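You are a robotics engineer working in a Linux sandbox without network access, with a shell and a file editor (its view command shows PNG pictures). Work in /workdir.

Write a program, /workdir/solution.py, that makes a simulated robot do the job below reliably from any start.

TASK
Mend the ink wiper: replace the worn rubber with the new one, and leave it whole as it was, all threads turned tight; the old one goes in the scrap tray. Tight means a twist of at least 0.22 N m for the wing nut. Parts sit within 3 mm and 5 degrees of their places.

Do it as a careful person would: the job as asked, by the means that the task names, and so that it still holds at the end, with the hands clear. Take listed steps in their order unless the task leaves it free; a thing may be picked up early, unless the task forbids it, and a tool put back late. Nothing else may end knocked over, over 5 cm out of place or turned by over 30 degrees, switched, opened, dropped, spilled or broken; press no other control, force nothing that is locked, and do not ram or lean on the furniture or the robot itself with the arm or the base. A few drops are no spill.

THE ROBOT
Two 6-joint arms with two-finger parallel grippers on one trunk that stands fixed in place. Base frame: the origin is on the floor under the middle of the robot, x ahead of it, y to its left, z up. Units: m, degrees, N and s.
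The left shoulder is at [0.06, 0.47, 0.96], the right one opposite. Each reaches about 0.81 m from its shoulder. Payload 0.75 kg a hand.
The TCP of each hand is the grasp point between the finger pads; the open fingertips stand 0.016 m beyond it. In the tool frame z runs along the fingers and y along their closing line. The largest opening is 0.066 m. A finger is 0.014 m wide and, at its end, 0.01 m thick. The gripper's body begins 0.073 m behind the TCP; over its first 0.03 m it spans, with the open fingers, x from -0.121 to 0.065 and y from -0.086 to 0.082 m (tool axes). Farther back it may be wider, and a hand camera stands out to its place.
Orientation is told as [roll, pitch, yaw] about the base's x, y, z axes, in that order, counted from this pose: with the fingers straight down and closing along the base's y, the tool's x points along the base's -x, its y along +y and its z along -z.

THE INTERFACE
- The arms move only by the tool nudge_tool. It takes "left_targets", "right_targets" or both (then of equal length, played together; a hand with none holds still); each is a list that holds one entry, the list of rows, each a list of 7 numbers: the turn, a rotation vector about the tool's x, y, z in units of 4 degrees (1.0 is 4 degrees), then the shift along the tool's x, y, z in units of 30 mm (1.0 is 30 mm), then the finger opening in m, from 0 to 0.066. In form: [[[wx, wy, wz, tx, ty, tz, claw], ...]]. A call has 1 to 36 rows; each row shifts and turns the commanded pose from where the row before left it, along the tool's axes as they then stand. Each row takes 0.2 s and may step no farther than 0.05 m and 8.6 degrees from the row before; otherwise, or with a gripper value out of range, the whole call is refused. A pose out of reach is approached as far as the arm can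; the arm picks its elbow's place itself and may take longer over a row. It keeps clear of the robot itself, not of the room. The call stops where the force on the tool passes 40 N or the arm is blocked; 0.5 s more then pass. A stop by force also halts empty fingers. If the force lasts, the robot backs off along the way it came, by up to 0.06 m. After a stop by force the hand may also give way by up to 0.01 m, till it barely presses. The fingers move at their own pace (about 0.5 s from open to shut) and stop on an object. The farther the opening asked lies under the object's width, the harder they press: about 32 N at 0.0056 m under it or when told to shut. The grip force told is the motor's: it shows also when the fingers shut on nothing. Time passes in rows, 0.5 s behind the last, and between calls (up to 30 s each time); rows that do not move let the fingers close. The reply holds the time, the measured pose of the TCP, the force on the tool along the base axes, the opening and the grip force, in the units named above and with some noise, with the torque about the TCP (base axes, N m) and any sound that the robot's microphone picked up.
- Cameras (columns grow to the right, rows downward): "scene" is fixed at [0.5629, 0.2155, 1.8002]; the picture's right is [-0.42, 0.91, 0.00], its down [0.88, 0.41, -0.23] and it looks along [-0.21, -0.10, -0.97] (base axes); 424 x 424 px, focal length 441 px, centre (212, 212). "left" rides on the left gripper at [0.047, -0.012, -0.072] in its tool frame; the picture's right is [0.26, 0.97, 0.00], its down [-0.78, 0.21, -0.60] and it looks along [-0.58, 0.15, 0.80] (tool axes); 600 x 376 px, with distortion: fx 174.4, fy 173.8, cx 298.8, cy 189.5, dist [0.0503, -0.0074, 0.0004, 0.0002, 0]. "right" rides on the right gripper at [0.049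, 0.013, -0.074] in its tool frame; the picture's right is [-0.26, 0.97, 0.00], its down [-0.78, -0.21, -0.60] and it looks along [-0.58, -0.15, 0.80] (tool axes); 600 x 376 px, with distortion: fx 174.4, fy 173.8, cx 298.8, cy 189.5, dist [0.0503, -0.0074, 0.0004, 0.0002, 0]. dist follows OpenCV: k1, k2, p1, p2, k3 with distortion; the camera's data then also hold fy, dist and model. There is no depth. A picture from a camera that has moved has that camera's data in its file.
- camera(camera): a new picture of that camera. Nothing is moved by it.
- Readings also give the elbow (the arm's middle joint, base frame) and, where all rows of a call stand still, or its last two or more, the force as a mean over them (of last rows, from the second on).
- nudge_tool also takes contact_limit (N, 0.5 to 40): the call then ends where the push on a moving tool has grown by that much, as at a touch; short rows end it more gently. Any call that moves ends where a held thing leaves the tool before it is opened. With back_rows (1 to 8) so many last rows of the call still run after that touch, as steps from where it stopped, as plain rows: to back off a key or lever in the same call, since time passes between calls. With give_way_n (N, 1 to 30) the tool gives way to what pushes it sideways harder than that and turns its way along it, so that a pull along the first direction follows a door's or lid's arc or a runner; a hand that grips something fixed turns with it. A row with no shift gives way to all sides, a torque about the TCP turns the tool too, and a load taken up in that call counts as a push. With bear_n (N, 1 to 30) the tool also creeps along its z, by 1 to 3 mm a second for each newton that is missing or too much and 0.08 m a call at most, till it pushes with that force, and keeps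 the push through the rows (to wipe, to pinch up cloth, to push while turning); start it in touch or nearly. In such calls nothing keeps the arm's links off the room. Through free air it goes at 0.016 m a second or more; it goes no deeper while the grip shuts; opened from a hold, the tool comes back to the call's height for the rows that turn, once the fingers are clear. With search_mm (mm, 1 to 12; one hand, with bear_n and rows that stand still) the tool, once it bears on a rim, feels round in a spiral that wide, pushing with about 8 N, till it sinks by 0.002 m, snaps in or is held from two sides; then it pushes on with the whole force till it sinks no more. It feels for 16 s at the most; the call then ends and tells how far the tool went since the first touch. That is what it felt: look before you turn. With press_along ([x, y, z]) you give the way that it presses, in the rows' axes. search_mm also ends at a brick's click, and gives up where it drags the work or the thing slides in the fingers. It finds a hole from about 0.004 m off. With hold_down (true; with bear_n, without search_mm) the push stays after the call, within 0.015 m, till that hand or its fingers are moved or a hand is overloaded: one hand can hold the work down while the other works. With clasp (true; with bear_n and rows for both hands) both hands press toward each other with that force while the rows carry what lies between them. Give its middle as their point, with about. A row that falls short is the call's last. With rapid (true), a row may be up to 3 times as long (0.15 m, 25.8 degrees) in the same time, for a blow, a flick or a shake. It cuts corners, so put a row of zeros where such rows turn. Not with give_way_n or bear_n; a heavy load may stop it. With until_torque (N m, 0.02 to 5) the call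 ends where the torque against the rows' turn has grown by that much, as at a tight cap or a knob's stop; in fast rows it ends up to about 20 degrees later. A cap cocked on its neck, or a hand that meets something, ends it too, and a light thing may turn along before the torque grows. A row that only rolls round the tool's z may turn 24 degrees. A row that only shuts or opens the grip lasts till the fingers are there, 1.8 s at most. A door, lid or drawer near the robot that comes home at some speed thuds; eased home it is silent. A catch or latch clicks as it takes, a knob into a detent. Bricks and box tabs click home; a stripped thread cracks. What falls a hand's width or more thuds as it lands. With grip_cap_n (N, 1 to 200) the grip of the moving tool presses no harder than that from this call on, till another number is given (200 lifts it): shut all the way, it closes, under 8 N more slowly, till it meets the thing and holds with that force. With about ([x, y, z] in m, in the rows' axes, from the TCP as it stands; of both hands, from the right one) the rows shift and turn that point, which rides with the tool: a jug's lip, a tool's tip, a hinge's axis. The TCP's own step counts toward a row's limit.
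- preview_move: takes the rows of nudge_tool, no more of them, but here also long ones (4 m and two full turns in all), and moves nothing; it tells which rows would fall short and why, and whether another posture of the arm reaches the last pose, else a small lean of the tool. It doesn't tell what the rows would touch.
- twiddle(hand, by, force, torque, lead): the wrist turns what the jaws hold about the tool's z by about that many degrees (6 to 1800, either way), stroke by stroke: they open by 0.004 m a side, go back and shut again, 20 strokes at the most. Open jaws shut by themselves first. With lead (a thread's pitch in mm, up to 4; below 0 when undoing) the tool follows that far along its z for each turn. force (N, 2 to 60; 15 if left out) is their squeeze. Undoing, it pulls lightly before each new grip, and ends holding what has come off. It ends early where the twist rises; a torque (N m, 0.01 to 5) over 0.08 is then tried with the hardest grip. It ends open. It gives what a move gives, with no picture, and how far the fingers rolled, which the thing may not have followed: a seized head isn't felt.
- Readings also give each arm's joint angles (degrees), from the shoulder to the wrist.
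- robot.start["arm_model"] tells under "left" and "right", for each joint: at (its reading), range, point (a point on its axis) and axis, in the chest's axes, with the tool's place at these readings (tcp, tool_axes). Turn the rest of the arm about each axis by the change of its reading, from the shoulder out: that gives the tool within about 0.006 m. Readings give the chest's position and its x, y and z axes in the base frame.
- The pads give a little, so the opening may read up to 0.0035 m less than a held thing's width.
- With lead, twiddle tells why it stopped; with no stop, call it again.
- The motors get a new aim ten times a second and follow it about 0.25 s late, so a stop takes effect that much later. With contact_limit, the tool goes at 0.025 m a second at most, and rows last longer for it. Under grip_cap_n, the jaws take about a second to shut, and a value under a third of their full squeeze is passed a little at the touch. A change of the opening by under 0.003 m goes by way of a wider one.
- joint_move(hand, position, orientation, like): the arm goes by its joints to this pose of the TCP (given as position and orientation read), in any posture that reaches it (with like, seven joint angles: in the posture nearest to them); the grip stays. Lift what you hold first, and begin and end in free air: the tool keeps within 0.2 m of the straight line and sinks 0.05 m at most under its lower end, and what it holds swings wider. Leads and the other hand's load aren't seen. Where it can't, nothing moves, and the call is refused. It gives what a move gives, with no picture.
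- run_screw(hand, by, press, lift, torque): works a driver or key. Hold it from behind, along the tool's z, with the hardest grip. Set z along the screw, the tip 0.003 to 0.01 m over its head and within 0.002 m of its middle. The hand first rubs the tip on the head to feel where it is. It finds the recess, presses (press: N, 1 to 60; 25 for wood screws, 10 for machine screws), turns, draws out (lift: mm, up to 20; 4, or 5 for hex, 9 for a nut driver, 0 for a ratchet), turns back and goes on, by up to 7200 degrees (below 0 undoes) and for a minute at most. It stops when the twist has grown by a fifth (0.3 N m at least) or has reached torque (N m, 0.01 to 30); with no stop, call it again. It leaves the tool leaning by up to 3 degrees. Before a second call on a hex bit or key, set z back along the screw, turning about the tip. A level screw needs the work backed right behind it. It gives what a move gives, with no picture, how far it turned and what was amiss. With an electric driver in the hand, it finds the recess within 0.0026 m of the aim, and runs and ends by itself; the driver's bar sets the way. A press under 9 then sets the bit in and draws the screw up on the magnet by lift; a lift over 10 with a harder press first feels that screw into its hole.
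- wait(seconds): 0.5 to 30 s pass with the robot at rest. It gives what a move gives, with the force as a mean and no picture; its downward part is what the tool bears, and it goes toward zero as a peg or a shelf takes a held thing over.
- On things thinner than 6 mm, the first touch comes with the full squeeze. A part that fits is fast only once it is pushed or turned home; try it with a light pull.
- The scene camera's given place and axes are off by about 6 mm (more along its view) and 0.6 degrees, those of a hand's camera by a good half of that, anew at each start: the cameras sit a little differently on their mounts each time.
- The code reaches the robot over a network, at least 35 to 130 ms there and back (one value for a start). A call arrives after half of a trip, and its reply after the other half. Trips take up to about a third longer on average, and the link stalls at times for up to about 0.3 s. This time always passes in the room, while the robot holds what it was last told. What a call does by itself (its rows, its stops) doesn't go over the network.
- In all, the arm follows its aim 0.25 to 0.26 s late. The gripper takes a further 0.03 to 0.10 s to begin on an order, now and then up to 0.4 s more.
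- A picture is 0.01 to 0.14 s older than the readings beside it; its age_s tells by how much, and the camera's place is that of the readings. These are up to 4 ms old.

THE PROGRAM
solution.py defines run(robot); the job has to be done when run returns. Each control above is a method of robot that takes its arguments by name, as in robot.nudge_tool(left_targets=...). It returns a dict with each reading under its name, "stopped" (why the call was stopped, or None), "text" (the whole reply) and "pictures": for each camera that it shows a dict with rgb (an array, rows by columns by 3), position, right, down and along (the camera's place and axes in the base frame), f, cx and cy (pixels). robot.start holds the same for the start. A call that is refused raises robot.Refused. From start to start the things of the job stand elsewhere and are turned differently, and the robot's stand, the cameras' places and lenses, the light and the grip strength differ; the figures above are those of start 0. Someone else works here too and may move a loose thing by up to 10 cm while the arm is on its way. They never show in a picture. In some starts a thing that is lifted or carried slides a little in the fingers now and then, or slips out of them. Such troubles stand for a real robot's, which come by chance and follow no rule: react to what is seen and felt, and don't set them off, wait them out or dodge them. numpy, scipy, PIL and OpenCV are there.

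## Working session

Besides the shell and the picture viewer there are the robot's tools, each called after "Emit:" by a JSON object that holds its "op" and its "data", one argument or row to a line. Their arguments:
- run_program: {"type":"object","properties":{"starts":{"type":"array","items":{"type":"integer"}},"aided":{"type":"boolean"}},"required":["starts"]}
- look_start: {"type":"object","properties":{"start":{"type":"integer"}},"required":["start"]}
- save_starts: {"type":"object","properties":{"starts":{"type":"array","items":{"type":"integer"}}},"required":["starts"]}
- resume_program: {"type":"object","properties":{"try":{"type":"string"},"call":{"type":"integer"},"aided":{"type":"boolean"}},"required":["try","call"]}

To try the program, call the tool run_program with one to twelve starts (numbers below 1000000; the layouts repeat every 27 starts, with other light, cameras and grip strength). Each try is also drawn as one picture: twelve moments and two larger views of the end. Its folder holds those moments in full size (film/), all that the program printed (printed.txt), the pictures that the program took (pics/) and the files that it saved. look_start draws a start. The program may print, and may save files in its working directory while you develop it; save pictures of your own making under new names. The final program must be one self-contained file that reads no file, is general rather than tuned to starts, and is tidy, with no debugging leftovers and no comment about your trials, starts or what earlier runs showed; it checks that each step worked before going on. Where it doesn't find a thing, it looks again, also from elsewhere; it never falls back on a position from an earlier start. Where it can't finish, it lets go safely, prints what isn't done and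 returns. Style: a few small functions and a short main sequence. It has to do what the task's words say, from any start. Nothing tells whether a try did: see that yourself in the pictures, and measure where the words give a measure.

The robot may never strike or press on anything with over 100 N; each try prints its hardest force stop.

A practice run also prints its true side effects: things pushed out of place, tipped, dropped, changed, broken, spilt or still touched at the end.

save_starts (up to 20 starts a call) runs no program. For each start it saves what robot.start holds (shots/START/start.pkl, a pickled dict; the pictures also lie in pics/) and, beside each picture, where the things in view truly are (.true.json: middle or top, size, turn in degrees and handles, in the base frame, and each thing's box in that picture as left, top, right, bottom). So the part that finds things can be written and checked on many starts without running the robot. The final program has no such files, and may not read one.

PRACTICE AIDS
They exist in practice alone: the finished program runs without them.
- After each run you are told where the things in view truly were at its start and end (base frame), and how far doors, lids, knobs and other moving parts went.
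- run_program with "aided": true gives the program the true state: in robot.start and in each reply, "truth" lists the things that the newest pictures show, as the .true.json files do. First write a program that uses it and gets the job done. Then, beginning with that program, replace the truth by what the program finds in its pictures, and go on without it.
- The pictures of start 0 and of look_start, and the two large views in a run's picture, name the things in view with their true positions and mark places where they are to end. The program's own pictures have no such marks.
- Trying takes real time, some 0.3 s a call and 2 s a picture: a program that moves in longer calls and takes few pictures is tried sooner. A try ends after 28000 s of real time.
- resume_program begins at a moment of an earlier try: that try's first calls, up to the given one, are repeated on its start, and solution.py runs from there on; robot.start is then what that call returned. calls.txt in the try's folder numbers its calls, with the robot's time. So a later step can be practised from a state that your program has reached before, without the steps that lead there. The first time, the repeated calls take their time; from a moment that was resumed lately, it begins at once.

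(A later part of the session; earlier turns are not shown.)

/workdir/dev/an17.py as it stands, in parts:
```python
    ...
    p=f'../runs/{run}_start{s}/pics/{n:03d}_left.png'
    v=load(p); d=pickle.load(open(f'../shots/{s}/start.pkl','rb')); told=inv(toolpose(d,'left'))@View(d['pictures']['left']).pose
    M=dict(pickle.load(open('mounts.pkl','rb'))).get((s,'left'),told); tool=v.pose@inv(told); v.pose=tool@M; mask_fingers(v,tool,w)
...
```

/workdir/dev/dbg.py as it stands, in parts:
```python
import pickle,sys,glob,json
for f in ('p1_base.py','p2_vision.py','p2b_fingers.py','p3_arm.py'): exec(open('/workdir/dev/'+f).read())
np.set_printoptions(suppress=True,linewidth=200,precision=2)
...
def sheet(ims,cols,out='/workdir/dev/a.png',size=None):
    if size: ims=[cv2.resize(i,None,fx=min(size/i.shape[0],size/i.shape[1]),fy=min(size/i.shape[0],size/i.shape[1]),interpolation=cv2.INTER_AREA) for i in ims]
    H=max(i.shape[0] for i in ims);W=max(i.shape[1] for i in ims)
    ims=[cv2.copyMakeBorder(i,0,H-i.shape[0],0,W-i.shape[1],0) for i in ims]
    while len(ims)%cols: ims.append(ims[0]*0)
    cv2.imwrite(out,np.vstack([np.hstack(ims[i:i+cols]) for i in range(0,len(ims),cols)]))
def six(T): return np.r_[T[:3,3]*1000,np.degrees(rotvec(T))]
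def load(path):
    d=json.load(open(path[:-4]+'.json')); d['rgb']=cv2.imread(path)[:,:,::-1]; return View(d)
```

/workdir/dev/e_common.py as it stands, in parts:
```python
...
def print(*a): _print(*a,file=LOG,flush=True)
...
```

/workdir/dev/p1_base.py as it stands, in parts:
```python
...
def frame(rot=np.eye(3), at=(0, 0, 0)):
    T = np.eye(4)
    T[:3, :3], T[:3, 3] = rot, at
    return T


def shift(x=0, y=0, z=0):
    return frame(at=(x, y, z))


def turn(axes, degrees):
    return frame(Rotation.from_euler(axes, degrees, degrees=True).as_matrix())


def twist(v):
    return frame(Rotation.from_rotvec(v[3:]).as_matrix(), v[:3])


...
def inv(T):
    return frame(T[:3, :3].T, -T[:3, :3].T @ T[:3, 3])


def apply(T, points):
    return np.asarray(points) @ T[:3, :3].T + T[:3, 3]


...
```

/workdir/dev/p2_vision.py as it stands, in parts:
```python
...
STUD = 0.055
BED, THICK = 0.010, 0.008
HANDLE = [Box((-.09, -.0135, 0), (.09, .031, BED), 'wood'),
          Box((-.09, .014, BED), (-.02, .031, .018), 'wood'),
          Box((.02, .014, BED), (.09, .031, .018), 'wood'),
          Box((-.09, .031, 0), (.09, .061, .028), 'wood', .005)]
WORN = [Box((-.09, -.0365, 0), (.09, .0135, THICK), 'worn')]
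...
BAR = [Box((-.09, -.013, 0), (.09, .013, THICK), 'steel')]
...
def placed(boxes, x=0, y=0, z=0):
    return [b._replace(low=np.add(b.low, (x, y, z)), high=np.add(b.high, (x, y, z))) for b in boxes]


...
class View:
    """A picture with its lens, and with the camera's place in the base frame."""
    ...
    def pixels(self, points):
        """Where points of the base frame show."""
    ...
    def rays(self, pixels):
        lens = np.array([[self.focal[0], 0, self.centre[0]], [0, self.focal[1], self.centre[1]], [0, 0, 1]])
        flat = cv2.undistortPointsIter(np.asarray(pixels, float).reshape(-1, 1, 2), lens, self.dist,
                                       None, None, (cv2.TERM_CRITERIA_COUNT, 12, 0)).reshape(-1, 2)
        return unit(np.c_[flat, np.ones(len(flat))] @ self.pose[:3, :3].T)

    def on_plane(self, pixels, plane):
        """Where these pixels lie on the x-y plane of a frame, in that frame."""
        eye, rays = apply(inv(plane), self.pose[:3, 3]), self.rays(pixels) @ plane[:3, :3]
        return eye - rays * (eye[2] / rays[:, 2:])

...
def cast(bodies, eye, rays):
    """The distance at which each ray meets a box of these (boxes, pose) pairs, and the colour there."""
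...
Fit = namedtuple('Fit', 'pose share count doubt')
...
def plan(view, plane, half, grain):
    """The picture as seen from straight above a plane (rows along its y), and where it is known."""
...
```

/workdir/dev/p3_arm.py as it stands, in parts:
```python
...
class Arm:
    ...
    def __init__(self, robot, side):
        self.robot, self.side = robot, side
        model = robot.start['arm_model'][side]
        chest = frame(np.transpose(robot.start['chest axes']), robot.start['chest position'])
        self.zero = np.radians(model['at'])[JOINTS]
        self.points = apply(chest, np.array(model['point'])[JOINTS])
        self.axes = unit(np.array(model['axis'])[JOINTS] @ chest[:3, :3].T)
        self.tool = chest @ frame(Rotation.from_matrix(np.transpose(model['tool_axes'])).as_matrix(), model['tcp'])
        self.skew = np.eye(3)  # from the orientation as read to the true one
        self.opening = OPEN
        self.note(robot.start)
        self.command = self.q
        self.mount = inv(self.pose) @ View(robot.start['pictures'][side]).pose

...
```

View /workdir/dev/a.png

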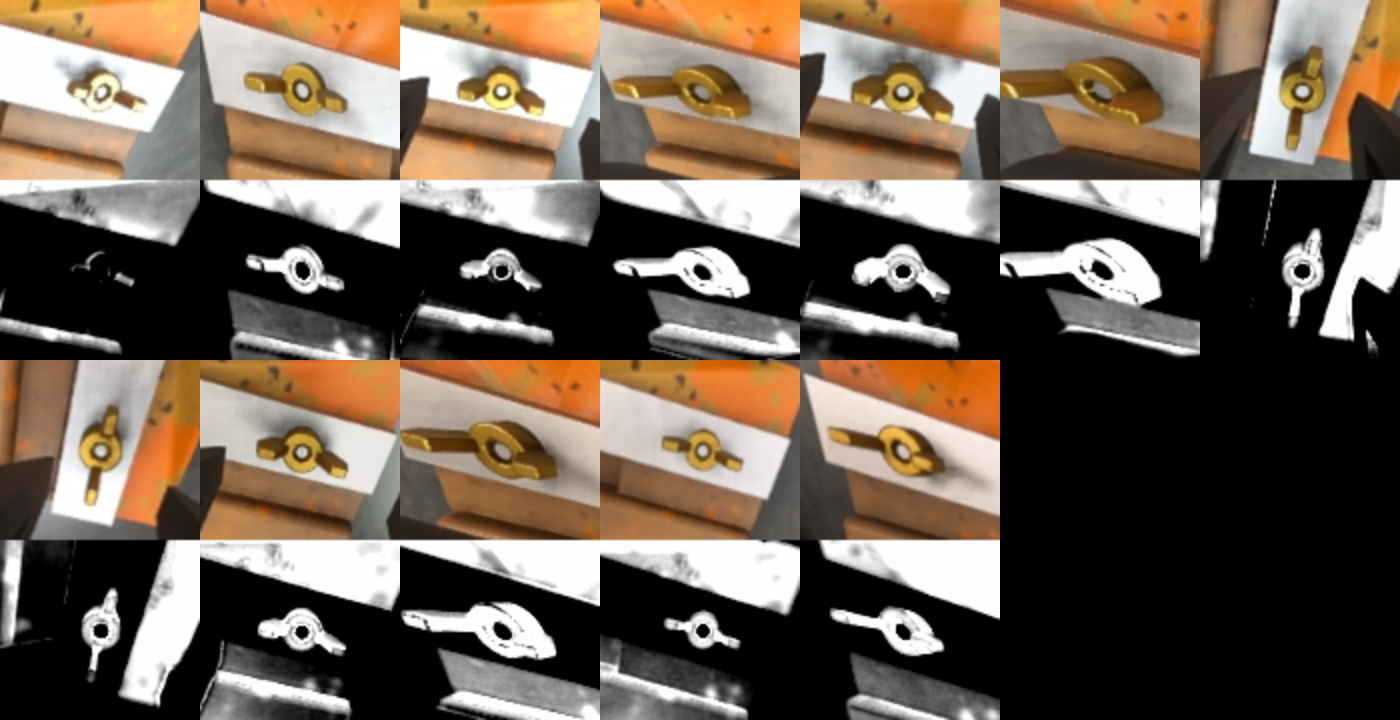

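```bash
cd /workdir/dev; cat > p2c_nut.py <<'E'
# ---------------------------------------------------------------- a wing nut, by its outline
# Its origin is under the hub, its x runs along the wings.

RING = np.array([(np.cos(a), np.sin(a), 0) for a in np.arange(16) * np.pi / 8])
WING = np.array([(r, y, z) for r, z in ((6, 2), (6, 8), (11.5, 19), (15.5, 19), (17, 14), (13, 7)) for y in (-2, 2)]) / 1000
NUT_HULLS = [np.vstack([RING * .0075, RING * .0075 + (0, 0, .008)]), WING, WING * (-1, 1, 1)]
NUT_HOLE = RING * .0037 + (0, 0, .008)


def brass(view, pose, half, others):
    """Around a place: the corner pixel, and +1 where brass shows, -1 where not, 0 where that cannot be told."""
    reach = view.pixels(apply(pose, np.vstack([RING * (half + .024) + (0, 0, z) for z in (-.004, .023)])))
    low = np.clip(reach.min(0), 0, np.subtract(view.clear.shape[::-1], 8)).astype(int)
    high = np.clip(reach.max(0), low + 8, view.clear.shape[::-1]).astype(int)
    window = np.s_[low[1]:high[1], low[0]:high[0]]
    r, g, b = np.moveaxis(view.rgb[window], -1, 0)
    behind = cast(others, view.pose[:3, 3], view.rays(np.mgrid[window][::-1].reshape(2, -1).T))[1]
    warm = (behind[:, 0] > 1.5 * behind[:, 2]).reshape(r.shape).astype(np.uint8)
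    known = view.clear[window] * (1 - cv2.dilate(warm, np.ones((5, 5))))
    return low, np.clip((np.minimum(r, g) - b) / (.12 * g + 18) - 1, -1, 1) * known


def nut_outline(view, pose, low, shape, zoom=1):
    image = np.zeros(shape, np.uint8)
    for hull, ink in (*((h, 1) for h in NUT_HULLS), (NUT_HOLE, 0)):
        corners = ((view.pixels(apply(pose, hull)) - low + .5) * zoom - .5) * 16
        cv2.fillConvexPoly(image, cv2.convexHull(corners.round().astype(np.int32)), ink, shift=4)
    return image


def fit_nut(view, guess, half, swing, others=(), free=(0, 1, 5)):
    """Slide and turn a nut on its plane, then trim the free parts of its pose; share tells how well it matches."""
    low, votes = brass(view, guess, half, others)
    best = -np.inf, guess
    for degrees in np.arange(-swing, swing + 1, 10):
        pose = guess @ turn('z', degrees)
        middle = view.pixels(pose[:3, 3])
        outline = nut_outline(view, pose, middle - 60, (121, 121)).astype(np.float32)
        score = cv2.filter2D(votes.astype(np.float32), -1, outline, borderType=cv2.BORDER_CONSTANT)
        spots = view.on_plane(np.mgrid[:votes.shape[0], :votes.shape[1]][::-1].reshape(2, -1).T + low, guess)
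        score = np.where(np.hypot(*spots[:, :2].T) <= max(half, .001), score.ravel(), -1e9)
        if score.max() > best[0]:
            best = score.max(), guess @ shift(*spots[score.argmax()]) @ turn('z', degrees)
    start, fine = best[1] if half else guess @ frame(guess[:3, :3].T @ best[1][:3, :3]), cv2.resize(votes, None, fx=4, fy=4)

    def overlap(x):
        return (fine * nut_outline(view, start @ twist(x), low, fine.shape, 4)).sum() / 16

    x, steps = np.zeros(6), np.diag([.001] * 3 + [.08] * 3)[list(free)]
    top = overlap(x)
    for size in (1, 1, 1, .5, .5, .25, .25, .12, .12):
        for step in np.vstack([steps, -steps]) * size:
            if (value := overlap(x + step)) > top:
                top, x = value, x + step
    area = nut_outline(view, start @ twist(x), view.pixels(start[:3, 3]) - 60, (121, 121)).sum()
    return Fit(start @ twist(x), top / max(area, 1), int(area), None)
E
sed -i "s/'p2b_fingers.py','p3_arm.py'/'p2b_fingers.py','p2c_nut.py','p3_arm.py'/" dbg.py
cat > an18.py <<'E'
exec(open('dbg.py').read())
from scipy.optimize import minimize
import time
WHOLE=HANDLE+placed(WORN,z=BED)+placed(BAR,z=BED+THICK)
D=[]
for rgb,clear,pose,focal,centre,dist,W in pickle.load(open('nutdata.pkl','rb')):
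    v=View.__new__(View); v.rgb,v.clear,v.pose,v.focal,v.centre,v.dist=rgb,clear,pose,focal,centre,dist
    for x in (-STUD,STUD):
        c=v.pixels(apply(W,[x,0,.034])).astype(int)
        if c[0]<50 or c[0]>550 or c[1]<45: continue
        D.append((v,W,W@shift(x,0,.026),c))
def setw(p):
    global NUT_HULLS
    WING=np.array([(r,y,z) for r,z in p[:12].reshape(6,2) for y in (-p[12],p[12])])/1000
    NUT_HULLS=[np.vstack([RING*p[13]/1000,RING*p[13]/1000+(0,0,p[14]/1000)]),WING,WING*(-1,1,1)]
p=np.array([6,2,6,8,11.5,19,15.5,19,17,14,13,7,2,7.5,8.])
for it in range(2):
    setw(p); F=[]
    for v,W,N,c in D:
        t=time.time(); f=fit_nut(v,N,.006,90,[(WHOLE,W)]); F.append(f)
        if it: print(six(inv(N)@f.pose),round(f.share,2),f.count,round(time.time()-t,2))
    V=[(v,f.pose,*brass(v,N,0.003,[(WHOLE,W)])) for (v,W,N,c),f in zip(D,F)]
    V=[(v,P,low,cv2.resize(vo,None,fx=4,fy=4)) for v,P,low,vo in V]
    def cost(p):
        setw(p); return -sum((fi*nut_outline(v,P,low,fi.shape,4)).sum() for v,P,low,fi in V)/16
    top=cost(p)
    for size in (1,1,.5,.5,.25,.25,.12):
        for d in np.vstack([np.eye(15),-np.eye(15)])*size:
            c_=cost(p+d)
            if c_<top-.5: top,p=c_,p+d
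    print(p,top)
setw(p); ims=[]
for (v,W,N,c),f in zip(D,F):
    sl=np.s_[c[1]-45:c[1]+45,c[0]-50:c[0]+50]
    im=cv2.resize(v.rgb[sl][:,:,::-1].astype(np.uint8),None,fx=4,fy=4,interpolation=cv2.INTER_CUBIC)
    o=nut_outline(v,f.pose,c-(50,45),im.shape[:2],4); cv2.drawContours(im,cv2.findContours(o,cv2.RETR_LIST,1)[0],-1,(255,0,0),1); ims.append(im)
sheet(ims,4)
E
python an18.py
```

```text
[ 4.75  4.    7.    7.   12.13 18.25 15.5  18.5  16.25 13.   13.5   6.88  1.63  7.25  8.62] -5478.095
[ 0.39  0.07  0.   -0.    0.   -1.15] -0.05 410 0.18
[0.5  0.36 0.   0.   0.   0.  ] 0.75 602 0.2
[-0.45  0.72 -0.   -0.   -0.   -0.6 ] 0.67 505 0.16
[0.42 0.44 0.   0.   0.   0.  ] 0.75 941 0.27
[-0.39  0.89 -0.    0.    0.   -1.15] 0.64 683 0.23
[ 0.55  0.52  0.   -0.   -0.    0.55] 0.8 1372 0.33
[-0.29 -0.17  0.    0.    0.    0.  ] 0.66 583 0.2
[-0.31 -0.02  0.    0.    0.    0.  ] 0.62 510 0.2
[-0.54  0.67  0.    0.    0.    0.  ] 0.67 531 0.19
[0.59 0.49 0.   0.   0.   0.  ] 0.67 1109 0.31
[-0.21  0.23  0.    0.    0.    0.  ] 0.67 387 0.18
[0.88 0.3  0.   0.   0.   0.  ] 0.63 688 0.24
[ 4.75  4.    7.    7.   11.51 18.75 15.5  18.38 16.25 12.   13.5   6.38  1.51  7.25  8.62] -5507.0605
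```

View /workdir/dev/a.png

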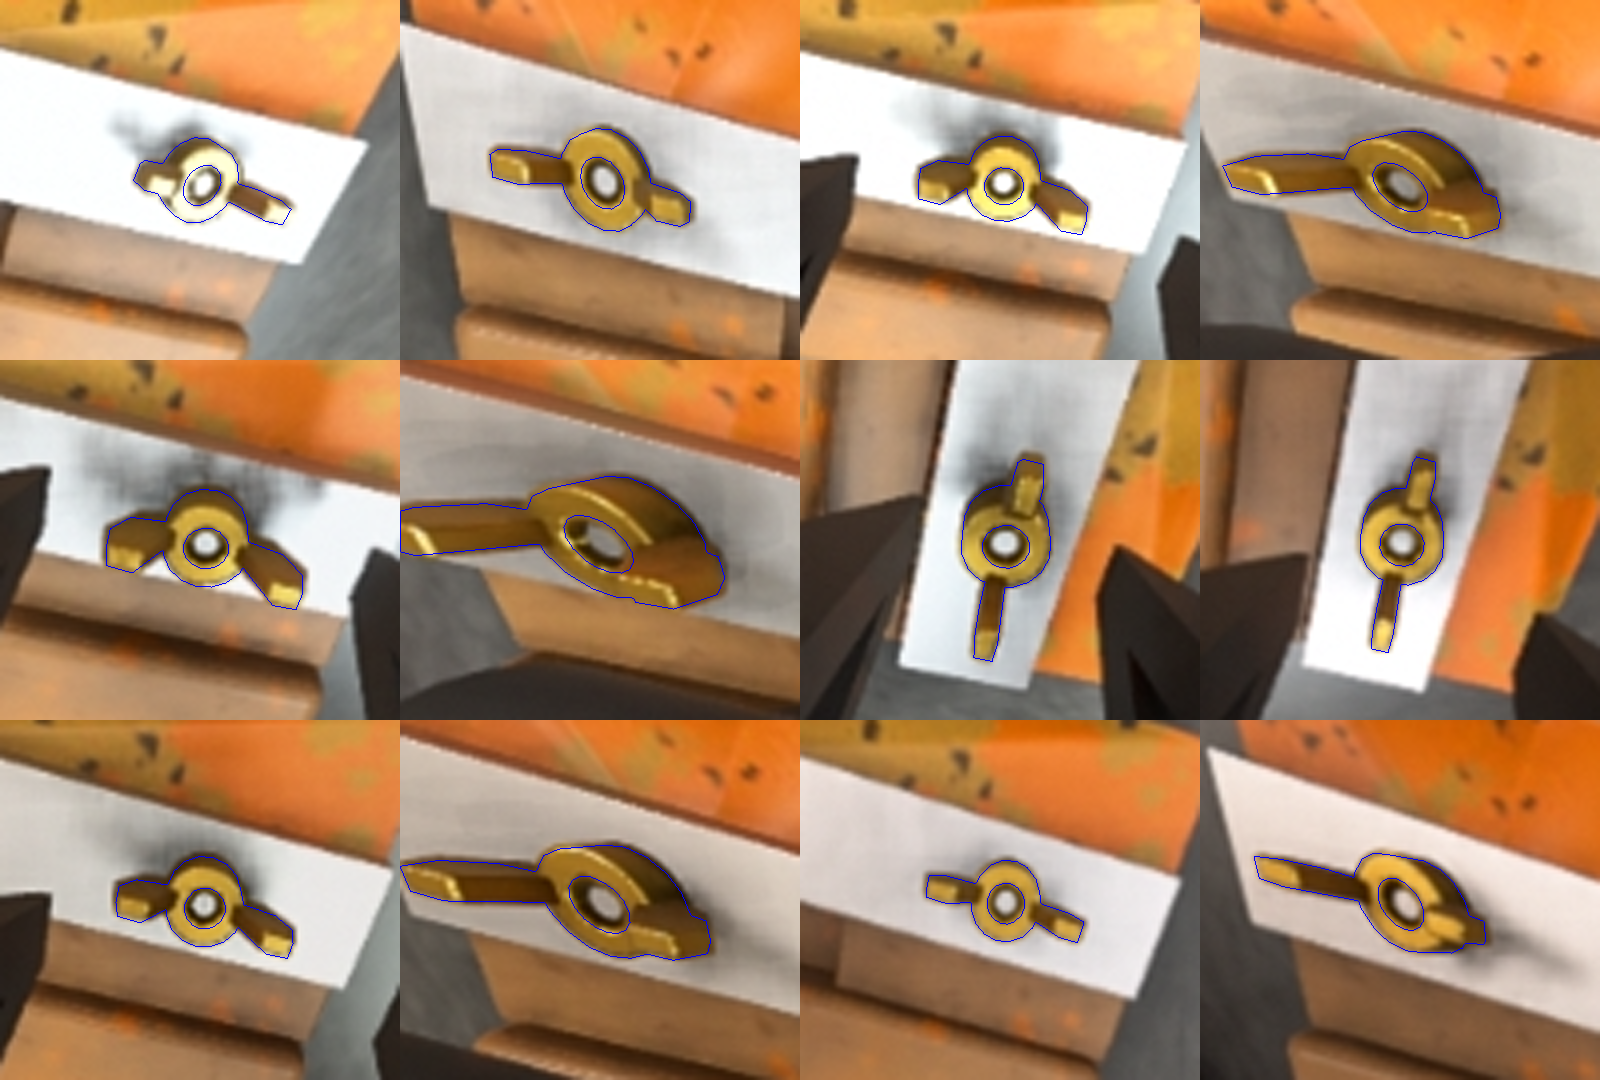

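```bash
cd /workdir/dev; cat > an19.py <<'E'
exec(open('an18.py').read().split('def setw')[0])
def setw(p):
    global NUT_HULLS,NUT_HOLE
    WING=np.array([(r,y,z) for r,z in p[:12].reshape(6,2) for y in (-p[12],p[12])])/1000
    NUT_HULLS=[np.vstack([RING*p[13]/1000+(0,0,p[15]/1000),RING*p[13]/1000+(0,0,p[14]/1000)]),WING,WING*(-1,1,1)]
    NUT_HOLE=RING*p[16]/1000+(0,0,p[17]/1000)
p=np.array([5,5,7,8,11.5,19.5,15.5,19.5,16.5,13,13.5,7,1.7,7.3,9.,1,3.2,8.5])
V=[(v,N,*brass(v,N,0.003,[(WHOLE,W)])) for (v,W,N,c) in D]
V=[(v,P,low,cv2.resize(vo,None,fx=4,fy=4)) for v,P,low,vo in V]
def cost(p):
    setw(p); return -sum((fi*nut_outline(v,P,low,fi.shape,4)).sum() for v,P,low,fi in V)/16
top=cost(p)
for size in (1,1,.5,.5,.5,.25,.25,.25,.12,.12):
    for d in np.vstack([np.eye(18),-np.eye(18)])*size:
        c_=cost(p+d)
        if c_<top-.5: top,p=c_,p+d
print(p,top); setw(p)
for v,W,N,c in D:
    f=fit_nut(v,N,.006,90,[(WHOLE,W)]); g=fit_nut(v,N,0,90,[(WHOLE,W)],free=(2,5)); print(six(inv(N)@f.pose),round(f.share,2),six(inv(N)@g.pose),round(g.share,2))
E
python an19.py
```

```text
[ 3.75  4.5   7.    8.   10.75 20.   16.   18.5  15.75 12.   13.63  7.75  1.45  7.3   9.25  1.75  2.33  8.  ] -5927.636
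[ 0.39 -0.18  0.    0.    0.    0.  ] -0.05 [-0.   -0.   -1.25  0.   -0.    0.  ] -0.05
[0.34 0.1  0.   0.   0.   0.  ] 0.73 [ 0.    0.    0.75  0.    0.   -0.55] 0.73
[-0.24  0.15  0.    0.    0.   -1.1 ] 0.66 [ 0.    0.    0.25  0.   -0.   -0.55] 0.66
[-0.17  0.05  0.    0.    0.    0.  ] 0.76 [ 0.  0.  0.  0. -0.  0.] 0.76
[-0.15  0.14  0.    0.   -0.   -1.7 ] 0.61 [-0.    0.    0.12 -0.   -0.    0.  ] 0.61
[-0.17 -0.03  0.    0.    0.    0.  ] 0.81 [ 0.    0.   -0.12 -0.   -0.    0.  ] 0.8
[ 0.31  0.01  0.   -0.    0.   -0.55] 0.66 [-0.    0.   -0.26  0.    0.   -0.55] 0.66
[0.19 0.1  0.   0.   0.   0.  ] 0.65 [-0.   0.  -0.5 -0.   0.   0. ] 0.65
[-0.22  0.16  0.    0.    0.    0.  ] 0.65 [ 0.   0.   0.5  0.  -0.  -0. ] 0.64
[-0.01  0.08  0.    0.    0.    0.  ] 0.68 [-0.   -0.    0.13  0.   -0.   -0.  ] 0.67
[-0.21  0.1   0.    0.    0.    0.  ] 0.66 [-0.  -0.   0.5  0.   0.   0. ] 0.66
[0.26 0.08 0.   0.   0.   0.  ] 0.65 [0.   0.   0.37 0.   0.   0.  ] 0.65
```

```bash
cd /workdir/dev; python - <<'E'
exec(open('dbg.py').read())
d=pickle.load(open('../shots/0/start.pkl','rb'))
for s in ('left','right'):
    m=d['arm_model'][s]; print(s,m['at'],m['range']); print(np.array(m['axis']).T); print(np.array(m['point']).T*1000)
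print(d['pictures']['scene'].keys())
LAY=pickle.load(open('lay.pkl','rb')); ims=[]
for s in range(0,27,2):
    d=pickle.load(open(f'../shots/{s}/start.pkl','rb')); v=View(d['pictures']['scene'])
    rgb,known=plan(v,shift(.5,0,.75),(.3,.7),.004); im=np.clip(rgb[:,:,::-1]*1.2,0,255).astype(np.uint8)[::-1].copy()
    for sy in (.47,-.47): cv2.circle(im,(int((.06-.2)/.004),int((.7-sy)/.004)),int(.575/.004),(0,255,255))
    for x in (.3,.4): cv2.line(im,(int((x-.2)/.004),0),(int((x-.2)/.004),351),(255,255,0))
    cv2.putText(im,str(s),(3,15),0,.5,(0,255,255)); ims.append(cv2.resize(im,None,fx=1.5,fy=1.5))
sheet(ims,7)
E
```

```text
left [50.28, 7.25, 0.0, 81.75, 0.08, 91.75, 50.03] [[-175.0, 175.0], [-104.0, 70.0], [0.0, 0.0], [2.0, 178.0], [-175.0, 175.0], [-105.0, 126.0], [-175.0, 175.0]]
[[ 0.    0.77  0.    0.77 -0.64  0.77  0.01]
 [ 0.    0.64  0.    0.64  0.77  0.64 -0.01]
 [-1.    0.    0.    0.   -0.02 -0.    1.  ]]
[[ 60.   60.   60.  121.9 249.7 313.6 312.7]
 [470.  470.  470.  395.4 241.6 164.7 165.7]
 [-48.    0.    0.  290.1 293.6 295.3 190.6]]
right [60.97, 18.53, 0.0, 65.94, -0.13, 96.41, 60.81] [[-175.0, 175.0], [-104.0, 70.0], [0.0, 0.0], [2.0, 178.0], [-175.0, 175.0], [-105.0, 126.0], [-175.0, 175.0]]
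[[ 0.   -0.87  0.   -0.87  0.48 -0.87 -0.01]
 [ 0.    0.49  0.    0.49  0.87  0.49 -0.01]
 [ 1.    0.    0.    0.    0.1  -0.   -1.  ]]
[[  60.    60.    60.   133.7  230.3  278.6  278. ]
 [-470.  -470.  -470.  -337.3 -163.2  -76.2  -77.7]
 [ -48.1    0.     0.   265.5  284.8  294.4  189.7]]
dict_keys(['position', 'right', 'down', 'along', 'f', 'cx', 'cy', 'age_s', 'rgb'])
```

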